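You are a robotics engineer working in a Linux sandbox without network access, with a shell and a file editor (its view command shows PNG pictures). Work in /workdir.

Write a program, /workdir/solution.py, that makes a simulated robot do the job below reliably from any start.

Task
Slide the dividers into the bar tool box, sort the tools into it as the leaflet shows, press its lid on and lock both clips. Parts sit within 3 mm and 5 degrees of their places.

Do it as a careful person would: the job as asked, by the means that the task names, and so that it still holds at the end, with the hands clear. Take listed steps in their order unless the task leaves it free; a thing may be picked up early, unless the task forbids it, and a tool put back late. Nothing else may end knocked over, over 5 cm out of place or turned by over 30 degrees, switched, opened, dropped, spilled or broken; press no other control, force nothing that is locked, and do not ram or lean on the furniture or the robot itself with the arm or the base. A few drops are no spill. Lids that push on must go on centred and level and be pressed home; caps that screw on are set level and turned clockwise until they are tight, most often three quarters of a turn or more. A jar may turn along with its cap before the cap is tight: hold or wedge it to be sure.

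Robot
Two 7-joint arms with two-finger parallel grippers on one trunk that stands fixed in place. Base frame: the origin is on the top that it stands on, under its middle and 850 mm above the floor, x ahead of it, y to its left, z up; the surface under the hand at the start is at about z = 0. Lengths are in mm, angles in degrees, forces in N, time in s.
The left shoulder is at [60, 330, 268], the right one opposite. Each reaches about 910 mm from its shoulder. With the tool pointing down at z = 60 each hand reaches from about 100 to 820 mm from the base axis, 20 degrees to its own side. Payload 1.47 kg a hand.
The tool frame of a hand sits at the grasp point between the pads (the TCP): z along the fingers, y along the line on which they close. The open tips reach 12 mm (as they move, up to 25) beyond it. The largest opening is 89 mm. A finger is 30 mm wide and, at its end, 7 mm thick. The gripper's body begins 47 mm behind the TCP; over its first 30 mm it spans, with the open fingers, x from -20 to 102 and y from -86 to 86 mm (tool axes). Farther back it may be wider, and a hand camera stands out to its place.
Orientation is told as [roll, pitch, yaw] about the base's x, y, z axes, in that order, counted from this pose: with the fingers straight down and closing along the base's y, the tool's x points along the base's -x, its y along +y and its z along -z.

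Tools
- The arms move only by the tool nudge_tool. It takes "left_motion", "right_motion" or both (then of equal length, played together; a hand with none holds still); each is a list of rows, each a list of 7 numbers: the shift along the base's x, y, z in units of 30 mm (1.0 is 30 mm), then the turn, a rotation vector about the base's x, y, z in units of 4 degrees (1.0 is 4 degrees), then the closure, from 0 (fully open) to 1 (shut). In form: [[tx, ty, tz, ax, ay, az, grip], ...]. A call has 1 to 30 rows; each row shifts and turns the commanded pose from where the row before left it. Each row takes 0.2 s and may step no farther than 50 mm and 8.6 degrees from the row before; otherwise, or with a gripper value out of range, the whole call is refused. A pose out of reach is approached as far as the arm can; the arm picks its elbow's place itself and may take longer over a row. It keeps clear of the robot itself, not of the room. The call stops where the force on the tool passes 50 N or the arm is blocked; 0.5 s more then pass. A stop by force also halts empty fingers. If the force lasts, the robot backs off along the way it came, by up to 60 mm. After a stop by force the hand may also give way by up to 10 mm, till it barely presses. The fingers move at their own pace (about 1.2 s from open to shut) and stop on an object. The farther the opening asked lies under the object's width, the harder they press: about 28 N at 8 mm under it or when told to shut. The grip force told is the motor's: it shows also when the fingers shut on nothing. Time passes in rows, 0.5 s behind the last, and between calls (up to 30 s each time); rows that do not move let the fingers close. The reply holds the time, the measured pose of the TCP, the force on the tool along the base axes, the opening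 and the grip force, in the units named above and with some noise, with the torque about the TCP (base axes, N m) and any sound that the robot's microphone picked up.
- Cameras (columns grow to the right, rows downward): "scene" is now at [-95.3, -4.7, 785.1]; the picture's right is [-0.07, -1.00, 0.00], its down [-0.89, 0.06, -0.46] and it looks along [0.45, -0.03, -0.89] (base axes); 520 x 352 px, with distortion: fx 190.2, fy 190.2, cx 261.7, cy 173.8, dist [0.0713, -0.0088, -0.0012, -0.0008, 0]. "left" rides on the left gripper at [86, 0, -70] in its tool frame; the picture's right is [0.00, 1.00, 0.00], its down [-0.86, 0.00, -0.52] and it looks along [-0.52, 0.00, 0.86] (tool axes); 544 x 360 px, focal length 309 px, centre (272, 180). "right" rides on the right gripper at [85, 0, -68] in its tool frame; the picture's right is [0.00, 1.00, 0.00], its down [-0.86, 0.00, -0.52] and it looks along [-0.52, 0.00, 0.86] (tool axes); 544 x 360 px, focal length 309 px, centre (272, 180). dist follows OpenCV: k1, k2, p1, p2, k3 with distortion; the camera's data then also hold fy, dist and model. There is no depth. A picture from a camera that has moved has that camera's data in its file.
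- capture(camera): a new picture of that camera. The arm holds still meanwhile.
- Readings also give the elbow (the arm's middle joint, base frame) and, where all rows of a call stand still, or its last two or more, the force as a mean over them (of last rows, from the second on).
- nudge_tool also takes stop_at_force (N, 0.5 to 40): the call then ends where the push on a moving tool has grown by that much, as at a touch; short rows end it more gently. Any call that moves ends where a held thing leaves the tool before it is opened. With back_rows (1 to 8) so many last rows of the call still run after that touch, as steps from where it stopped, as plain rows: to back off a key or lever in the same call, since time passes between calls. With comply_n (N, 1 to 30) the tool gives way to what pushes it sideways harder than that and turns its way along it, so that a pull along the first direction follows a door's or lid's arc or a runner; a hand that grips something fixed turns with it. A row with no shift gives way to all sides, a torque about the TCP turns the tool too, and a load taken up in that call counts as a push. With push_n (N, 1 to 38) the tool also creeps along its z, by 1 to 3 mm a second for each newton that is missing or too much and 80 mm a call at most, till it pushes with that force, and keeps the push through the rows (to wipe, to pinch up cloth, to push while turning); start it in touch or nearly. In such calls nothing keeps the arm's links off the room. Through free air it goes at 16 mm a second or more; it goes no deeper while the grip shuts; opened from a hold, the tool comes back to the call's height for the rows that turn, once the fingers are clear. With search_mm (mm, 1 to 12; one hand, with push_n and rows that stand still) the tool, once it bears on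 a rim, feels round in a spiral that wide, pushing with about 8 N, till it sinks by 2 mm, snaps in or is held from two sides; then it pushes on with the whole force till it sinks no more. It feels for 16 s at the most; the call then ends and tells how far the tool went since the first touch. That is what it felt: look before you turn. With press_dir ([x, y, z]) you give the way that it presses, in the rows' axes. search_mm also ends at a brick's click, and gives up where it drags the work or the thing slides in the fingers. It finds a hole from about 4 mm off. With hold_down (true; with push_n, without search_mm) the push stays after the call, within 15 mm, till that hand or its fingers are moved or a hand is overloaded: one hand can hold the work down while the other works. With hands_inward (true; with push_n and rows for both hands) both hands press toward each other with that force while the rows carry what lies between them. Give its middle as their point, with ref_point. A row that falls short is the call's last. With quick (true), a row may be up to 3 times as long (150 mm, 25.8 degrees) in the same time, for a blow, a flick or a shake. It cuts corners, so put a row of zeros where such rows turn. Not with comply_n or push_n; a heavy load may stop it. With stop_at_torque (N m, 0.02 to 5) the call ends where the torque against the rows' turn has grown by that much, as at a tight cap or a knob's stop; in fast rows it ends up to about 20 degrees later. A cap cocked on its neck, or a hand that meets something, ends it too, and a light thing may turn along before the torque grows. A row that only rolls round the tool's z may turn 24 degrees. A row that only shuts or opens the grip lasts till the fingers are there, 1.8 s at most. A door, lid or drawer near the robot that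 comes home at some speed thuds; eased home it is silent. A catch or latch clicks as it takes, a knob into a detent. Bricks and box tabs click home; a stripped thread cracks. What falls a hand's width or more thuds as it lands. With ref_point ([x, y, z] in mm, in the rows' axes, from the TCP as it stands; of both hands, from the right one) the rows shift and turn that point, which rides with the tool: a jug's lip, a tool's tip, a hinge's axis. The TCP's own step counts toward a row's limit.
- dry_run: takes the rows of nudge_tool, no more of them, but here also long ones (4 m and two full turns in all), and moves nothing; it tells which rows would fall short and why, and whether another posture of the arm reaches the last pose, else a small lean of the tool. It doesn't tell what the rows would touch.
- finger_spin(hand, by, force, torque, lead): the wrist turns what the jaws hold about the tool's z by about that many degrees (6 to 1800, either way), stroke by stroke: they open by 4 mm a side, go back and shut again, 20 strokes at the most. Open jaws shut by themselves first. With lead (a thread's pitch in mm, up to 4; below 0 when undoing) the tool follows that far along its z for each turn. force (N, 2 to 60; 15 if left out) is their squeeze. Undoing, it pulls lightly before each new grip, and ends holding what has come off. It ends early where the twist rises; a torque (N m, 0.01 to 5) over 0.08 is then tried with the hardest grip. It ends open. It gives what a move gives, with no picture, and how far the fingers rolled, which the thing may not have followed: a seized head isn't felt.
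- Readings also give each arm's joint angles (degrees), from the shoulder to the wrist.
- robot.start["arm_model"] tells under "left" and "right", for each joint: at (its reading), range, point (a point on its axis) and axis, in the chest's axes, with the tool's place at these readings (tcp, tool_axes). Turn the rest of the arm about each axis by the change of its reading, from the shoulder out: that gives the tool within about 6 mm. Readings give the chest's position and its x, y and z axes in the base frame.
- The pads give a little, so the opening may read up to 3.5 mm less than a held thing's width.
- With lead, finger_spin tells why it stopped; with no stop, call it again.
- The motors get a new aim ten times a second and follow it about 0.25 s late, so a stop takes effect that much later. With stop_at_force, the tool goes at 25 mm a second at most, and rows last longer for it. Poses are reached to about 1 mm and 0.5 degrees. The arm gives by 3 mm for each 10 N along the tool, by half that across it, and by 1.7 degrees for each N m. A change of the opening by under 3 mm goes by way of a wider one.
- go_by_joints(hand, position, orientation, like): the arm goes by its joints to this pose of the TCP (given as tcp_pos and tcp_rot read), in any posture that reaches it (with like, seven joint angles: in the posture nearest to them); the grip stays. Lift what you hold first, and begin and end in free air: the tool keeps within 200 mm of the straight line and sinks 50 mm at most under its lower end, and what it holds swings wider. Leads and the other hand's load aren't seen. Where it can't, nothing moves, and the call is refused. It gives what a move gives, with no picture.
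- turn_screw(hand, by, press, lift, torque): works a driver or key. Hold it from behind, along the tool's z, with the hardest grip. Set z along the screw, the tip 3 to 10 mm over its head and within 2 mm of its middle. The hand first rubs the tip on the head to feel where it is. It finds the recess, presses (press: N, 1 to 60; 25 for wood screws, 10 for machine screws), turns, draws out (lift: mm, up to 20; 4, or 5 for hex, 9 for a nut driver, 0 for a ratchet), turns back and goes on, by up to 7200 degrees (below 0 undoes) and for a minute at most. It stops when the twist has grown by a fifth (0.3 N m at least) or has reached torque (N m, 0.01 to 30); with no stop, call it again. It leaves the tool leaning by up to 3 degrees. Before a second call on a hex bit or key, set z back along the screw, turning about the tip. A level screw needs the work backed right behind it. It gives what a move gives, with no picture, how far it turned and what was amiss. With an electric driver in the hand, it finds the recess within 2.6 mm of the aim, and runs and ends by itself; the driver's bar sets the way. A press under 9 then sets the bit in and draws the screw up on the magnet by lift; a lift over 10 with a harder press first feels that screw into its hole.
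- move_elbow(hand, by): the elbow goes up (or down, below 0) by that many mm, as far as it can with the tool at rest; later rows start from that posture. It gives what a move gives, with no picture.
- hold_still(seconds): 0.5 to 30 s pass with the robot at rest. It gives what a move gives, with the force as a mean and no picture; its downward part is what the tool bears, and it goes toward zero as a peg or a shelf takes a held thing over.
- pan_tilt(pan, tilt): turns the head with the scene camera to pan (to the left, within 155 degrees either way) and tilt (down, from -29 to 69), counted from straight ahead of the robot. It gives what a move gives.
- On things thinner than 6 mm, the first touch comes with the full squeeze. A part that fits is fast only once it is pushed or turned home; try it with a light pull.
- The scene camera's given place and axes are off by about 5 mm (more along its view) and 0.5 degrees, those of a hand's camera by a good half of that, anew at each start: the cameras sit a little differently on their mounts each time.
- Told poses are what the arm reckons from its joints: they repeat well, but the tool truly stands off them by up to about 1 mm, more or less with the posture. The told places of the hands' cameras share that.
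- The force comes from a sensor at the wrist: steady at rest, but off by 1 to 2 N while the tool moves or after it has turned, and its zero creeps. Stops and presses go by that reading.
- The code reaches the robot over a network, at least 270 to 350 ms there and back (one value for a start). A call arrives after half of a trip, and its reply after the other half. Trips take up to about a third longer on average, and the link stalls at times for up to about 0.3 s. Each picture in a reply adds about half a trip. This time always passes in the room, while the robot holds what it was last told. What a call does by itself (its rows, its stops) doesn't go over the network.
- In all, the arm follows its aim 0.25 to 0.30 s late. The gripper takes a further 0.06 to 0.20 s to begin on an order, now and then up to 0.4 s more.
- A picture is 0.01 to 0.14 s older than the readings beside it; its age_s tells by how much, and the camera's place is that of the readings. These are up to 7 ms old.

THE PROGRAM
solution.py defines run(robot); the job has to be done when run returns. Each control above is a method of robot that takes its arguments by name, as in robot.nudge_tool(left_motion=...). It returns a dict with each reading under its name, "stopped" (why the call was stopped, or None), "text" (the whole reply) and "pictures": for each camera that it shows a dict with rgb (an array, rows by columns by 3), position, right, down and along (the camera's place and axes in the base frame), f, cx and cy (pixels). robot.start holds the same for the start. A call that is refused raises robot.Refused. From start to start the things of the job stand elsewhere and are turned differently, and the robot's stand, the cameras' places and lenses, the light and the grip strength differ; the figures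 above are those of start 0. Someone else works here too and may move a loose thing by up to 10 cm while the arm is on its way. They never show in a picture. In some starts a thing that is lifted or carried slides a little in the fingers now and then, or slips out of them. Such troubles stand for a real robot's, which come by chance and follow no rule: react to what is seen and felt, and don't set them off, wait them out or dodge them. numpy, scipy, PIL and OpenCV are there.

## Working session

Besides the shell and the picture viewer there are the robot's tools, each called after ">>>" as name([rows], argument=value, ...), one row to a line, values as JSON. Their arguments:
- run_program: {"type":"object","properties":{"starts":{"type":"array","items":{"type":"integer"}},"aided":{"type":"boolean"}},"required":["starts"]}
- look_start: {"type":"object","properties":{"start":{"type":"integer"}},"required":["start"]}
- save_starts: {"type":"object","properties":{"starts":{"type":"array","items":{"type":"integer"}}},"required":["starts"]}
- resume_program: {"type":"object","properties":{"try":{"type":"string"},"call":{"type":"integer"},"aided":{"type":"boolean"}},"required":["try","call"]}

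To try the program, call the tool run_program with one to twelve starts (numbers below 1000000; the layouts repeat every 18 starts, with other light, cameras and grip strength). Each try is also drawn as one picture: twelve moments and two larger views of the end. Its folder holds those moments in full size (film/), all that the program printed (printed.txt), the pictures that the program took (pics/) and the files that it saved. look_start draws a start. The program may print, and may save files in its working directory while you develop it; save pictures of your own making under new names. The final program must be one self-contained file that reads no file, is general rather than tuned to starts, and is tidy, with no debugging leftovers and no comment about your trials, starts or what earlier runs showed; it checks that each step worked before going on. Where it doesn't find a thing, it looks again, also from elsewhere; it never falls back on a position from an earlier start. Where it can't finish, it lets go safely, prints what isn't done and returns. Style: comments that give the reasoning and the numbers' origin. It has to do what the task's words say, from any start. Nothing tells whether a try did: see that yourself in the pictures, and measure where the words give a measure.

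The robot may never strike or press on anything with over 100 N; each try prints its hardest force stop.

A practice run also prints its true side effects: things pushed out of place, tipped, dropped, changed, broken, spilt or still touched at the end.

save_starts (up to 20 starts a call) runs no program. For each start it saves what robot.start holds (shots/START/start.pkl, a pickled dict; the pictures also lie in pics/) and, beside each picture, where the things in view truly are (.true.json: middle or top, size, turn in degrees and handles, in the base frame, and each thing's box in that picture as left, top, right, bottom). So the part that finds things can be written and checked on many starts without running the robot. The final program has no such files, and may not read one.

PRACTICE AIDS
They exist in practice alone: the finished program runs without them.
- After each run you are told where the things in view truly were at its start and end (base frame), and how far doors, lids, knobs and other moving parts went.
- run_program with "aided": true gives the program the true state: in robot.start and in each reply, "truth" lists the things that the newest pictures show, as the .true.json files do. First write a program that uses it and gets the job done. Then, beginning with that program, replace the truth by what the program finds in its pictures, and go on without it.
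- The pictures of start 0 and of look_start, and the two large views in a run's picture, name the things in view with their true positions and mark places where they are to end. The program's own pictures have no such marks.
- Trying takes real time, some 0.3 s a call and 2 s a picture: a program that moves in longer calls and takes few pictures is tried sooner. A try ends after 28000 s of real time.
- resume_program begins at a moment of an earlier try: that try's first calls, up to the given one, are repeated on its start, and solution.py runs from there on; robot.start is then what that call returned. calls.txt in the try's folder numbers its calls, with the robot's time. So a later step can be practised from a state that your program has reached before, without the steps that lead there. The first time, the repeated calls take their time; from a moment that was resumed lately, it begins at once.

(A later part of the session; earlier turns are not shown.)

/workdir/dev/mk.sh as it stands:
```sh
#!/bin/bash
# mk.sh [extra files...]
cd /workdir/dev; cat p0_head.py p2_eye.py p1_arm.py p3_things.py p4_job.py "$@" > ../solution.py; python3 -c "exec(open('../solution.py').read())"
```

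```bash
cd /workdir/dev && sed -n 1,204p p3_things.py; sed -n 393,563p p3_things.py
```

```text
# ---------------------------------------------------------------------------------------------
# The things.  Their sizes were measured in pictures and by touch.
# ---------------------------------------------------------------------------------------------

FLOOR, RIM, LID_TOP = 4.0, 86.0, 90.0           # heights of the box
TRAY_FLOOR = 6.0
HALF_TURN = pose(yaw=180)

# The tool's pose in a thing's frame, the width that is gripped, and the opening on the way in.
Grasp = collections.namedtuple('Grasp', 'cost frame width opening')

# How a thing is slid in its compartment: the tips' height above its middle, the hand's yaw, the
# openings to reach in with and to hold it, and along which of the box's axes the fingers have
# room to go to it; along the other they fetch it as they close.
Slide = collections.namedtuple('Slide', 'height yaw free holding axes')


def pinch(at, width, yaw=0.0, pitch=0.0, inset=0.0):
    """The tool's pose with the finger tips `inset` beyond a point."""
    return tool_pose(at, yaw, pitch) @ pose([0, 0, inset - tip_reach(width)])


class Hold:
    """Moves a held thing by its own poses, which are given in some frame."""

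    def __init__(self, arm, in_hand, frame):
        self.arm, self.in_hand, self.frame = arm, in_hand, frame

    def tool(self, where):
        return self.frame @ where @ inverse(self.in_hand)

    def go(self, where, step=30.0):
        self.arm.steer(self.tool(where), step)

    def feel(self, where, force, step=5.0):
        return self.arm.feel(self.tool(where), force, step)

    def set_down(self, where, force=3.0):
        """Lower the thing till it stands.  It may hang some 15 mm lower than it was gripped."""
        self.go(raised(where, 80))
        return self.feel(raised(where, -3), force) < 20


class Thing:
    """How a thing looks, how it is gripped and how it goes into its place in the box."""

    half = None                 # half of its size along its own axes
    pieces = None
    lying = None                # its pieces when it does not stand, if they are other ones
    doubles = ()                # turns that leave its outline nearly as it was
    leanings = ()               # ways in which it may be propped against another thing
    plain = False               # whether other kinds of things are easily taken for it
    sure = 0.6                  # the least agreement of its outlines with a close view
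    sure_packed = 0.5           # the same for a view of the whole box
    sure_fallen = 0.5           # and for two views when it lies anyhow
    near_enough = 1.7           # the task allows 3; the rest is for the error of the measurement
    round = False               # the same all round its z axis
    squeeze = WIDEST            # how far under its width the fingers are told to close
    slack = 6.0                 # how far the fingers can open in its compartment
    carry_height = TALLEST_LOOSE_THING + 5      # of its lowest point
    slide = None
    retrievable = True          # whether it can be taken out of its compartment again

    def __init__(self, name, place=None):
        self.name, self.place = name, place
        self.pose = None
        self.seen_by = None     # the arms' ideas of a spot differ by 2 to 3, so each has to look
        self.fallen = False     # whether it may lie anyhow: over an edge, or on another thing
        self.packed = False
        self.amiss = False      # whether it had to be left in the box although it is off its place
        self.nudged_by, self.beyond = None, 0       # see nudge

    def looks(self, frame):
        return self.lying if self.lying and abs(frame[2, 2]) < 0.7 else self.pieces

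    def freedom(self, frame):
        """How it can differ from this pose while it stays on the table: see fit."""
        return (0, 1) if self.round and abs(frame[2, 2]) > 0.9 else (0, 1, 5)

    def spins(self):
        """The turns about its z axis that leave it as it was."""
        return [pose(yaw=yaw) for yaw in range(0, 360, 18 if self.round else 180)]

    def rests(self):
        """The ways in which it can lie on the table, the handiest first."""
        return [pose()]

    def rough_grasps(self):
        """Grasps that serve to set it down elsewhere, or to stand it up."""
        return self.grasps()

    def hull(self):
        return ring(self.half[0], self.half[2], -self.half[2]) if self.round else slab(*self.half)

    def heights(self, frame):
        """Its lowest and its highest point."""
        heights = apply(frame, self.hull())[:, 2]
        return heights.min(), heights.max()

    def covers(self, points):
        points = abs(apply(inverse(self.pose), points))
        if self.round:
            points[..., 0] = length(points[..., :2])
        return (points < self.half + 4).all(-1).any()

    def balls(self):
        radius = np.clip(self.half.min(), 6, 27)
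        rows = [np.linspace(-h, h, int(np.ceil(h / 20)) + 1) for h in (self.half - radius).clip(0)]
        return np.array([(*middle, radius) for middle in itertools.product(*rows)])

    def blocks(self):
        top = self.heights(self.pose)[1]
        if self.round and abs(self.pose[2, 2]) > 0.99:
            return [block(*self.pose[:2, 3], top, radius=self.half[0])]
        plan = np.float32(apply(self.pose, self.hull())[:, :2])
        middle, (long, wide), yaw = cv2.minAreaRect(plan)
        return [block(*middle, top, long / 2, wide / 2, yaw=yaw)]

    def close_view(self, arm):
        """A long thing should lie along the picture, or the fingers hide one of its ends."""
        top = at_height(self.pose, self.heights(self.pose)[1])[:3, 3]
        distance, yaw = 170 + 0.6 * self.half[0], heading(self.pose[:, 0])
        if self.half[0] > 90:
            with contextlib.suppress(NoWay):
                return arm.look(top, distance, yaw + np.array([0, 15, 165, 180, 195, 345]), (0,))
        with contextlib.suppress(NoWay):
            return arm.look(top, distance, tilts=(0, 15, 30))
        return arm.look(top, 260)

    def misplacement(self, box):
        """The shift, in the box's axes, and the angle by which it is off its place."""
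        now = inverse(box) @ self.pose
        angle = angle_between(now[:3, 2], self.place[:3, 2])
        if not self.round:
            angle = max(angle, abs(wrap(angle_between(now[:3, 0], self.place[:3, 0]), 180)))
        return now[:3, 3] - self.place[:3, 3], angle

    def confined(self, frame):
        """A pose in the box as it was seen, corrected for what is known by other means."""
        return frame

    def releases(self, grasp):
        """The poses in the box in which it may be let go."""
        return [self.place, self.place @ HALF_TURN]

    def asides(self):
        """The shifts from its place that are tried in turn as long as it catches."""
        return 2.5 * np.array([(0, 0, 0), (1, 0, 0), (0, 1, 0), (-1, 0, 0), (0, -1, 0)])

    def put(self, hold, where):
        """Bring it down from above the box; tells whether it felt right."""
        return hold.set_down(where)

    def nudge(self, job, shift):
        """Correct a small misplacement without lifting it; False if that cannot be done."""
        height, yaw, free, holding, axes = self.slide
        middle = self.place[:3, 3] + shift * axes + UP * height
        arm, tool = job.reach_in([pinch(middle, free, yaw + turn) for turn in (0, 180)], free, 33)
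        if all(arm.feel(tool, 4, step) > 2 for step in (3, 1, 1)):
            raise Trouble('the fingers did not get down to it')
        # A small error that has outlasted this hand's last nudge is its own, so it aims beyond.
        again = self.nudged_by is arm and length(shift) < 4
        self.nudged_by, self.beyond = arm, again * (self.beyond + shift * (0.7, 0.7, 0))
        arm.grip(holding)
        arm.move(shifted(arm.aim, -job.box.pose[:3, :3] @ (shift * axes + self.beyond)), step=2)
        arm.grip(free)
        return True


class Box(Thing):
    half = np.array([127, 97, 43.0])
    sure = 0.4
    clips = [Piece(slab((end * 142, end * 153.5), 43.5, (53,)), BLUE, 1,
                   lambda points: abs(points[:, 0]) > 147) for end in (1, -1)]
    pieces = clips + [Piece(slab(119.3, 90.3, (RIM,), 5), DARK),
                      Piece(slab(123, 94, (RIM,), 6), LIGHT),
                      Piece(slab(120.6, 90.8, (FLOOR,), 3), ANY, 0.5)]
    outline = np.array([(x, y, 5 if abs(x) < 125 else 45, 0)      # its base and its open clips
                        for x in np.linspace(-154, 154, 29) for y in np.linspace(-92, 92, 13)
                        if abs(x) < 125 or abs(y) < 50])
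    # The label and the dividers' guides tell its front from its back.
    marks = [Piece(slab(30, (-92,), (41, 57)), ANY, 2)] + [
        Piece(apply(pose([x, y, 0], yaw=yaw), slab((-4, 0), 3.5, (FLOOR, 48)))) for x, y, yaw in
        ((120, 41.5, 0), (-120, 41.5, 180), (-120, -25, 180), (-40.5, -90, -90), (40.5, -90, -90))]

    def hull(self):
        return slab(127, 97, (0, RIM))

    def blocks(self):
        """The walls, the open clips and their hinges."""
        return blocks_in(self.pose, [part for s in (1, -1) for part in (
            (s * 123.5, 0, RIM, 3.5, 97), (0, s * 93.5, RIM, 127, 3.5),
            (s * 140, 0, 60, 14, 45), (s * 130, 0, 74, 5, 52))])

    def close_view(self, arm):
        """From 270 above, the whole box fits into a picture that lies along it."""
        middle, yaw = apply(self.pose, [0, 0, 50]), heading(self.pose[:, 0])
        try:
            return arm.look(middle, 270, spins=(yaw, yaw + 180), tilts=(0, 15))
        except NoWay:
            return arm.look(middle, 330)


class Whisk(Thing):
    half = np.array([27, 27, 52.5])
    sure, sure_fallen, slack = 0.48, 0.42, 4.0
    round = plain = True
    slide = Slide(16.5, 90, 47, 36, (0, 1, 0))  # no room beside it: the tips hold it from above
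    pieces = [Piece(ring(27, 52)), Piece(ring(27, -52, 52)),
              Piece(np.vstack([ring(23.5, 46), ring(11, -5)]), DARK)]
    # When it lies, its handle and its head show through the clear case.
    lying = [Piece(ring(11.3, -49.5, -5), BROWN, 1, lambda points: points[:, 2] < -7),
             Piece(np.vstack([ring(12.5, 0), ring(20.5, 18), ring(23.5, 30), ring(24, 38)]),
                   BROWN, 1, lambda points: abs(points[:, 2] - 20) < 17.5),
             Piece(ring(13.5, -5, 0), DARK, 0.5), Piece(ring(27, -52, 52))]
    doubles = [pose(pitch=180)]

    def grasps(self):
        """Aslant, so that the hand clears the table both while it stands and when it lies."""
        return [Grasp(abs(60 - abs(pitch)) / 20, pinch([0, 0, 36], 54, 0, pitch, 5), 53.2, 76)
                for pitch in (60, -60, 75, -75, 45, -45, 85, -85)]

    def rests(self):
        return [pose(), pose(pitch=90)]

    def rough_grasps(self):
        return [Grasp(0, pinch([0, 0, z], 54, 0, side * pitch, 5), 53.2, 68) for side in (1, -1)
                for pitch, z in ((0, 36), (20, 36), (45, 36), (60, 36), (90, 0), (130, -30))]

    def releases(self, grasp):
        """Its foot is on the floor, the held end 12 degrees up: only the tips fit beside it."""
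        return [pose([78, -77.5, FLOOR], roll=12) @ pose([0, 52.5, 27], roll=-90)
                @ pose(yaw=90 * np.sign(grasp.frame[0, 2]))]

    def put(self, hold, where):
        hold.go(shifted(where, [0, 3, 92]))
        hold.feel(shifted(where, [0, 3, 25]), 3)
        return hold.feel(raised(where, -3), 3) < 20


def bundle(half_length):
    """Seven straws: six of them lie round the middle one."""
    ends = [6.7 * np.exp(1j * turn) + 3.3 * np.exp(1j * (turn + aside))
            for turn in np.arange(6) * np.pi / 3 for aside in (-0.4, 0.4)]
    return np.array([(x, p.real, p.imag) for x in (-half_length, half_length) for p in ends])


class Straws(Thing):
    """The hand does not fit into their lane, so one end is set down and the other let sink."""

    half = np.array([100, 10, 9.0])
    slack, carry_height, retrievable = 4.0, 150.0, False
    incline = skid = off_wall = None
    bedded = False              # whether it has been felt to go down into its side of the lane

    def grasps(self):
        return [Grasp(pitch / 20 + abs(roll) / 4,
                      pose([84 - pitch / 3, 0, pitch / 4 + abs(roll) / 5], roll=roll)
                      @ pinch([0, 0, -6], 20, 0, pitch) @ spin, 19.2, 27)
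                for roll in (0, 15, -15) for pitch in (0, 20) for spin in self.spins()
                if not (roll and pitch)]

    def rough_grasps(self):
        return [grasp._replace(frame=shifted(grasp.frame, [back, 0, 0]))
                for back in (-80, -40, 0) for grasp in self.grasps()]

    def blocks(self):
        return blocks_in(self.pose, [(0, 0, 3, 100, 10), (0, 0, 9, 100, 6.5)])

    def confined(self, frame):
        """The clear wall mirrors it, so sideways a picture tells less than the hand has felt."""
        if self.bedded:
            return shifted(self.place, [frame[0, 3], 0, 0])
        return shifted(frame, [0, min(80 - frame[1, 3], 0), 0])

    def releases(self, grasp):
        roll = np.degrees(np.arctan(grasp.frame[2, 1] / grasp.frame[1, 1]))
        return [shifted(self.place, [0, 0.7, 0]) @ spin
                @ pose([self.skid - 100, 0, -9], pitch=-self.incline)
                @ pose([100, 0, 9], roll=-roll) for spin in self.spins()]

    def put(self, hold, where):
        hold.go(shifted(where, [0, -self.off_wall, 100]))
        left = hold.feel(shifted(where, [0, -self.off_wall, 5]), 2)
        if left > 25:
            return False
        hold.go(raised(where, 5 + 1.2 * left), step=2)
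        hold.feel(raised(where, -4), 1.5, step=2)
        self.bedded = True
        return True

    def nudge(self, job, shift):
        """The shut fingers draw it along its lane; they lean so as to miss the other bundle."""
        if abs(shift[0]) < 1.5:
            return False
        top = pose([45, min(self.place[1, 3] + 7, 72), FLOOR + 19], roll=8)
        arm, tool = job.reach_in([top @ pinch([0, 0, 0], 0, yaw) for yaw in (90, -90)], 0, 70)
        if arm.feel(raised(tool, 2), 3) > 2:
            raise Trouble('the fingers did not get down to it')
        arm.press(2.5, -UP)
        arm.press(2.5, -UP, tool, shifted(tool, -job.box.pose[:3, 0] * shift[0]))
        return True


class WhiteStraws(Straws):
    sure, sure_packed = 0.5, 0.37
    pieces = [Piece(bundle(100), LIGHT), Piece(bundle(13.2), GREEN)]
    incline, skid, off_wall = 28.5, 6.3, 4.0    # the outer finger has to stay above the rim


class BlackStraws(Straws):
    sure, sure_packed = 0.45, 0.55
    pieces = [Piece(bundle(100), DARK, 2),
              Piece(bundle(14), LIGHT, 1, lambda points: abs(points[:, 0]) > 13.9)]
    incline, skid, off_wall = 19.5, 2.8, 0.0    # the inner finger has to stay above the divider


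class Lid(Thing):
    half = np.array([127, 97, 18.0])
    sure, slack = 0.65, 16.0
    home = False                # whether it has been heard or felt to go home
    pieces = [Piece(slab(48, 7, (10, 18), 1), BLUE),            # the handle
              Piece(slab(119, 89, (-8,), 4), YELLOW),           # inside its blue seal
              Piece(slab(127, 97, (-18, -5), 2))]
    leanings = [pose(roll=25), pose(roll=42), pose(pitch=20), pose(pitch=34),
                pose(roll=22, pitch=18), pose(roll=-22, pitch=18)]

    def grasps(self):
        return [Grasp(abs(pitch) / 10, pinch([0, 0, 2 + abs(pitch) / 6], 14, 0, pitch), 14, 40)
                for pitch in (0, 20, -20)]

    def blocks(self):
        return blocks_in(self.pose, [(0, 0, -5, 127, 97), (0, 0, 18, 48, 7)])

    def confined(self, frame):
        """Once it is home, the box's rim centres it."""
        return self.place if self.home else raised(frame, 4)

    def asides(self):
        return np.vstack([super().asides(), super().asides()[1:] @ rot(2, 45) * 1.5])

    def put(self, hold, where):
        """Where it has caught on the rim it stands 3 or more too high."""
        hold.go(raised(where, 25))
        hold.arm.heard = ''
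        proud = hold.feel(raised(where, -8), 15, step=3) - 8
        self.home = 'snap' in hold.arm.heard
        return self.home or abs(proud) < 1.5

    def nudge(self, job, shift):
        """Press on its handle, and feel whether that is at the right height."""
        top = shifted(self.place, shift * (1, 1, 0))
        arm, tool = job.reach_in([top @ pinch([0, 0, 18], 0, yaw) for yaw in (90, -90)], 0, 25)
        arm.heard = ''
        proud = arm.feel(raised(tool, -15), 25, step=3) - 15
        self.home = 'snap' in arm.heard or abs(proud) < 1.5
        return self.home


def packing_list():
    """The leaflet's steps in their order, with each thing's place in the box."""
    return [
        Divider('long divider', 238, (-40.5, 40.5), pose([0, 41.5, 31.5])),
        Divider('left cross divider', 128, (0,), pose([-40.5, -25, 31.5], yaw=90)),
        Divider('right cross divider', 128, (0,), pose([40.5, -25, 31.5], yaw=90)),
        Divider('short divider', 77, (), pose([-81, -25, 31.5])),
        Charger('charger', pose([-81, 8.25, 33])),
        Roll('sticker roll', pose([-81, -58.25, 24])),
        *(Cup(f'cup {n + 1}', pose([0, -25, 28 + 14 * n])) for n in range(3)),
        Whisk('whisk', pose([81, -25, 31], roll=-90)),
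        WhiteStraws('white straws', pose([0, 79.3, 13])),
        BlackStraws('black straws', pose([0, 58.7, 13])),
        Lid('lid', pose([0, 0, 97]))]
```

```bash
cd /workdir/dev && cat p0_head.py; sed -n 205,392p p3_things.py; cat judge.py; ls ../runs/046_start152
```

```text
"""Pack the bar tool box as its leaflet shows, press the lid on and lock both clips.

Lengths are in mm, angles in degrees, forces in N.  A pose is a 4 x 4 matrix.  The box's own
frame has its origin on the table under the box's middle, x along the long side and y toward
the back, that is away from the label, as in the leaflet's view from above.
"""
import collections
import contextlib
import itertools

import cv2
import numpy as np
from scipy.spatial.transform import Rotation


class Trouble(Exception):
    """A step has not worked; the text says what was seen or felt."""


class Lost(Trouble):
    """The thing that was carried is no longer between the fingers."""


class Missing(Trouble):
    """A thing has been sought everywhere in vain."""


class NoWay(Trouble):
    """The arm cannot get to a pose with room to spare."""


def by_first(option):
    """Options are tuples that begin with their cost or their score."""
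    return option[0]


# ---------------------------------------------------------------------------------------------
# Poses
# ---------------------------------------------------------------------------------------------

UP = np.array([0.0, 0.0, 1.0])
FINGERS_DOWN = np.diag([-1.0, 1.0, -1.0])       # the tool's axes at roll = pitch = yaw = 0


def rot(axis, angle):
    """Turn about x, y or z (axis 0, 1, 2); an array of angles gives an array of matrices."""
    angle = np.radians(np.asarray(angle, float))
    i, j = (axis + 1) % 3, (axis + 2) % 3
    out = np.zeros(angle.shape + (3, 3))
    out[..., axis, axis] = 1
    out[..., i, i] = out[..., j, j] = np.cos(angle)
    out[..., j, i] = np.sin(angle)
    out[..., i, j] = -np.sin(angle)
    return out


def pose(at=(0, 0, 0), axes=None, roll=0.0, pitch=0.0, yaw=0.0):
    out = np.eye(4)
    out[:3, :3] = rot(2, yaw) @ rot(1, pitch) @ rot(0, roll) if axes is None else axes
    out[:3, 3] = at
    return out


def tool_pose(at, yaw=0.0, pitch=0.0, roll=0.0):
    return pose(at, rot(2, yaw) @ rot(1, pitch) @ rot(0, roll) @ FINGERS_DOWN)


def inverse(frame):
    return pose(-frame[:3, 3] @ frame[:3, :3], frame[:3, :3].T)


def apply(frame, points):
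    return np.asarray(points, float) @ frame[:3, :3].T + frame[:3, 3]


def shifted(frame, by):
    return pose(frame[:3, 3] + by, frame[:3, :3])


def raised(frame, by):
    return shifted(frame, UP * by)


def backed(tool, by):
    return tool @ pose(-UP * by)


def at_height(frame, z):
    return raised(frame, z - frame[2, 3])


def turn_of(vector):
    return Rotation.from_rotvec(vector, degrees=True).as_matrix()


def difference(start, end):
    """The shift and the rotation vector, in base axes, that lead from one pose to another."""
    turn = Rotation.from_matrix(end[:3, :3] @ start[:3, :3].T)
    return end[:3, 3] - start[:3, 3], turn.as_rotvec(degrees=True)


def heading(vector):
    return float(np.degrees(np.arctan2(vector[1], vector[0])))


def angle_between(a, b):
    return float(np.degrees(np.arccos(np.clip(np.dot(a, b), -1, 1))))


def wrap(angle, period=360.0):
    return (angle + period / 2) % period - period / 2


def length(vectors):
    return np.linalg.norm(vectors, axis=-1)


def unit(vectors):
    return vectors / np.maximum(length(vectors), 1e-9)[..., None]


class Divider(Thing):
    sure_packed, sure_fallen, near_enough = 0.3, 0.7, 2.8
    doubles = [pose(roll=180)]
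    leanings = [pose(roll=roll, pitch=pitch)
                for roll, pitch in ((18, 0), (36, 0), (56, 0), (90, 20), (90, 38))]

    def __init__(self, name, size, ribs, place):
        super().__init__(name, place)
        self.half, self.ribs = np.array([size / 2, 1.5, 27.5]), ribs
        plate = [Piece(slab(*self.half), BLUE)]
        self.pieces = plate + [Piece(slab((x - 4, x + 4), 6.5, (-27.5, 17)), BLUE, 0.2,
                                     lambda points: abs(points[:, 1]) > 3.5) for x in ribs]
        # The grooves between its ribs run out at its lower edge only.
        self.lying = plate + [Piece(slab((x - 2, x + 2), 1.5, (-27.5, -17)), DARK, 0.15,
                                    lambda points: abs(points[:, 2] + 22) < 4) for x in ribs]
        self.proud = np.inf     # how far it stands above its seat, at the most, as last felt

    def hull(self):
        return np.vstack([slab(*self.half)] + [slab((x,), 6.5, (-27.5, 17)) for x in self.ribs])

    def rests(self):
        return [pose(), pose(roll=90)]

    def covers(self, points):
        """Another one may lean on it or lie across it."""
        return (abs(apply(inverse(self.pose), points)) < self.half + 3).all(-1).mean() > 0.3

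    def grasps(self):
        """Best by its middle, even on a rib: held beside that it tilts when it slides."""
        spots = [(x, 13 if x in self.ribs else 3) for x in (0, 14, -14, 23, -23, 40, -40)
                 if abs(x) < self.half[0] - 20 and not any(0 < abs(x - r) < 22 for r in self.ribs)]
        return [Grasp(abs(pitch) / 15 + shallow / 7 + abs(x) / 12,
                      pinch([x, 0, 10.5 - width + shallow], width, 0, pitch), width, width + 14)
                for x, width in spots for shallow in (0, 7) for pitch in (0, 20, -20)
                if not (x and pitch)]

    def rough_grasps(self):
        """Lying flat, it is taken by its long edges, away from where the other hand will grip.

        The fingers' ends are rounded, so only their corners catch a plate that has no ribs.
        """
        spots = (30,) if self.half[0] < 60 else (48, 28) if self.half[0] < 100 else (60, 90, 30)
        return [Grasp(rank + (7 - inset) / 4 + abs(pitch) / 10,
                      pose([end * x, 0, 0], roll=90) @ pinch([0, 0, 0], 55, yaw, pitch, inset),
                      54.3, 64)
                for rank, x in enumerate(spots) for end in (1, -1) for yaw in (0, 180)
                for pitch, inset in ((0, 7), (0, 4.5), (15, 0), (-15, 0), (30, -3), (-30, -3))
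                if pitch or self.ribs]

    def confined(self, frame):
        """Its ends are hidden in the guides, but the walls leave it no room to shift that way."""
        across = self.place[:3, 1] * (inverse(self.place) @ frame)[1, 3]
        return pose(self.place[:3, 3] + across + UP * np.clip(self.proud, 0, 45), frame[:3, :3])

    def misplacement(self, box):
        """That of the worse end: one that has missed its guide is at least 5 off."""
        ends = [[-self.half[0], 0, 0], [self.half[0], 0, 0]]
        shifts = apply(inverse(box) @ self.pose, ends) - apply(self.place, ends)
        return max(shifts, key=length), super().misplacement(box)[1]

    def asides(self):
        return [self.place[:3, :2] @ by for by in ((0, 0), (0, 2), (0, -2), (3, 0), (-3, 0))]

    def put(self, hold, where):
        """One end is laid against the box's wall and slid down it into the guide."""
        lead = -1 if where[:2, 0].sum() > 0 else 1
        corner = np.array([lead * self.half[0], 0, -27.5])
        # The long one has only 2 mm of play between two walls, so it enters one end first.
        tilt = 4 * lead * (self.half[0] > 100)

        def at(beyond, height, pitch=0.0):
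            moved = pose(corner + [lead * beyond, 0, height - FLOOR], pitch=pitch)
            return where @ moved @ pose(-corner)

        hold.go(at(-3.5, RIM + 18, tilt))
        height = RIM - 9 + hold.feel(at(-3.5, RIM - 10, tilt), 3)
        if height > RIM - (3 if tilt else 6):
            return False
        hold.go(at(1.8, height, tilt), step=2)
        if tilt:
            hold.feel(at(1.6, height), 4, step=2)
        self.proud = hold.feel(at(1.0, FLOOR - 4), 6) - 4
        return self.proud < 16

    def nudge(self, job, shift):
        """One that is in its guides but stands proud is pressed home."""
        if length(shift[:2]) > self.near_enough or shift[2] < 1:
            return False
        top = self.place @ pinch([0, 0, 27.5], 0, 90)
        arm, tool = job.reach_in([top, top @ HALF_TURN], 0, shift[2] + 10)
        before, self.proud = self.proud, arm.feel(raised(tool, -10), 12, step=3) - 10
        return self.proud < before - 1


class Charger(Thing):
    half = np.array([20, 12, 29.0])
    slide = Slide(-4, 0, 34, 0, (1, 0, 0))
    pieces = [Piece(slab(19.5, 11.5, (12,), 2), LIGHT, 0.5),
              Piece(slab(20, 12, (-29, 13), 2), ANY, 1.5)]
    lying = [Piece(slab(20, 12, (-29, 13), 2), cue) for cue in (ANY, LIGHT)] + [
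        Piece(slab((x - 1, x + 1), 3.2, (13, 29)), DARK, 0.5, lambda points: points[:, 2] > 16)
        for x in (-6.3, 6.3)]
    doubles = [pose([0, 0, -8], pitch=pitch) @ pose([0, 0, 8]) for pitch in (90, 180, 270)]
    sure_packed, sure_fallen, plain = 0.58, 0.52, True

    def looks(self, frame):
        """Only its prongs tell whether it stands or lies on its narrow side."""
        return self.lying if self.fallen else self.pieces

    def grasps(self):
        """By its body or, where the fingers have no room beside that, by its prongs."""
        return [Grasp(abs(pitch) / 15, pinch([0, 0, 3], 24, 0, pitch, 7), 24, 44)
                for pitch in (0, 15, -15, 30, -30)] + [Grasp(9, pinch([0, 0, 16], 6.4), 6.4, 18)]

    def rests(self):
        return [pose(), pose(roll=90), pose(pitch=90)]

    def rough_grasps(self):
        return [Grasp(pitch / 30, pinch([0, 0, z], width, yaw, side * pitch, -2), width, width + 16)
                for pitch, z in ((0, -3), (20, -3), (45, -3), (90, -3), (120, -8))
                for side in (1, -1) for width, yaw in ((24, 0), (40, 90))]

    def releases(self, grasp):
        """A leaning hand has to lean away from the end wall."""
        return [where for where in super().releases(grasp) if (where @ grasp.frame)[0, 2] < 0.01]


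class Roll(Thing):
    half = np.array([29, 29, 20.0])
    sure, sure_fallen, slack = 0.72, 0.7, 5.0
    round = plain = True
    slide = Slide(12, 90, 1, 11, (1, 1, 0))     # fingers that are 11 apart just fill its hole
    pieces = [Piece(ring(29, 20)), Piece(ring(20.2, 20), DARK, 2), Piece(ring(29, -20, 20))]
    lying = [Piece(ring(29, -20, 20), cue) for cue in (ANY, LIGHT)]

    def grasps(self):
        """Its compartment has no room for two fingers beside it, so its wall is pinched."""
        return [Grasp(0, pinch([20.7, 0, 4], 17, yaw), 16.7, 28) for yaw in (90, -90)]

    def rests(self):
        return [pose(), pose(pitch=90)]

    def rough_grasps(self):
        return [Grasp(abs(pitch) / 60, pinch([0, 0, 3], 58, 0, pitch, 5), 57.5, 78)
                for pitch in (0, 20, -20, 45, -45, 60, -60)] + self.grasps() + [
            Grasp(1, pose(pitch=90) @ pinch([0, 0, 8], 40, 90), 39.5, 54)]

    def releases(self, grasp):
        return [shifted(self.place, [-7, 0, 0])]        # leaves room for the outer finger


class Cup(Thing):
    half = np.array([26.3, 26.3, 24.0])
    sure, sure_fallen, slack = 0.7, 0.58, 10.0
    round = plain = True
    squeeze = 6.5               # thin plastic: this presses with about 15 N
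    slide = Slide(14, 0, 64, 45, (1, 1, 0))
    pieces = [Piece(ring(26.8, 24), LIGHT, 0.5), Piece(ring(24.8, 24), DARK, 0.5),
              Piece(ring(26.3, 24)),
              Piece(np.vstack([ring(25, 22), ring(17, -24)]), ANY, 1, lambda p: p[:, 2] < 18)]
    lying = [Piece(ring(26.3, 24), LIGHT, 0.6), Piece(ring(26, 24, 9), ANY, 0.6)] + [
        Piece(np.vstack([ring(23, 9), ring(16.3, -24)]), cue, 0.7, lambda p: p[:, 2] < 8)
        for cue in (ANY, LIGHT)]
    leanings = [pose(pitch=25), pose(pitch=48), pose(pitch=112)]
    upturned = [Piece(ring(26, 9)), Piece(ring(26, 9, 24), LIGHT), Piece(ring(16.3, -24))]

    def looks(self, frame):
        return self.upturned if frame[2, 2] < -0.7 else super().looks(frame)

    def hull(self):
        return np.vstack([ring(26, 24, 9), ring(16.3, -24)])

    def grasps(self):
        return [Grasp(abs(pitch) / 15, pinch([0, 0, 20], 52, 0, pitch, 8), 51.5, 72)
                for pitch in (0, 15, -15, 30, -30)]

    def rests(self):
        return [pose(), pose(pitch=74), pose(pitch=90), pose(pitch=180)]

    def rough_grasps(self):
        """Across it or, if it lies between two dividers, from its bottom to its rim."""
        across = [Grasp((72 - wide) / 10, pinch([0, 0, z], 52, 0, side * pitch, 5), 51.5, wide)
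                  for pitch, z in ((0, 20), (40, 20), (60, 18), (80, 16), (115, 5), (135, 6))
                  for side in (1, -1) for wide in (72, 60)]
        return across + [Grasp(4, pose(pitch=-74) @ pinch([-4, 0, 3], 45, yaw), 44.5, 60)
                         for yaw in (90, -90)]


# lines: start | box x y a | long | cross | cross | short | roll | charger | whisk | straw | straw | cup cup cup (x y [a])
import sys,numpy as np
PL={'long':[(0,41.5)],'cross':[(-40.5,-25),(40.5,-25)],'short':[(-81,-25)],'roll':[(-81,-58.25)],'charger':[(-81,8.25)],'whisk':[(81,-25)],'straw':[(0,79.3),(0,58.7)],'cup':[(0,-25)]}
N='long cross cross short roll charger whisk straw straw cup cup cup'.split()
for l in sys.stdin:
    if not l.strip(): continue
    p=[np.array(x.split(),float) for x in l.split('|')]; b=p[1]; a=np.radians(b[2]); R=np.array([[np.cos(a),np.sin(a)],[-np.sin(a),np.cos(a)]])
    o=[];ang=0
    for n,q in zip(N,p[2:]):
        u=R@(q[:2]-b[:2]); e=min((u-x for x in PL[n]),key=np.linalg.norm); o.append((np.linalg.norm(e),n,e))
        if len(q)>2: ang=max(ang,abs((q[2]-b[2]+45)%90-45))
    o.sort(key=lambda x:-x[0]); print(int(p[0][0]),'angle',ang,' '.join(f'{n} {d:.1f} {e.round(1)}' for d,n,e in o[:3]))
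calls.txt
film
film.png
log.txt
pics
printed.txt
shots.pks
solution.py
state116.pkl
state144.pkl
state192.pkl
state228.pkl
state267.pkl
state315.pkl
state349.pkl
state388.pkl
state427.pkl
state453.pkl
state455.pkl
state457.pkl
state459.pkl
state461.pkl
state463.pkl
state47.pkl
state492.pkl
state531.pkl
state74.pkl
state95.pkl
```

```bash
cd /workdir/dev && bash mk.sh && python3 -m pyflakes ../solution.py 2>&1 | head; awk 'length>100' ../solution.py | wc -l; grep -nE "open\(|pickle|truth|DEBUG|dbg|start [0-9]|run [0-9]" ../solution.py; wc ../solution.py; md5sum ../solution.py
```

```text
python3.13: No module named pyflakes
0
1600:        # The box has many parallel edges, so a fit has to begin within 3 mm of the truth.
  2328  14012 113908 ../solution.py
32438ae2157212663bb2dc25aa23327c  ../solution.py
```

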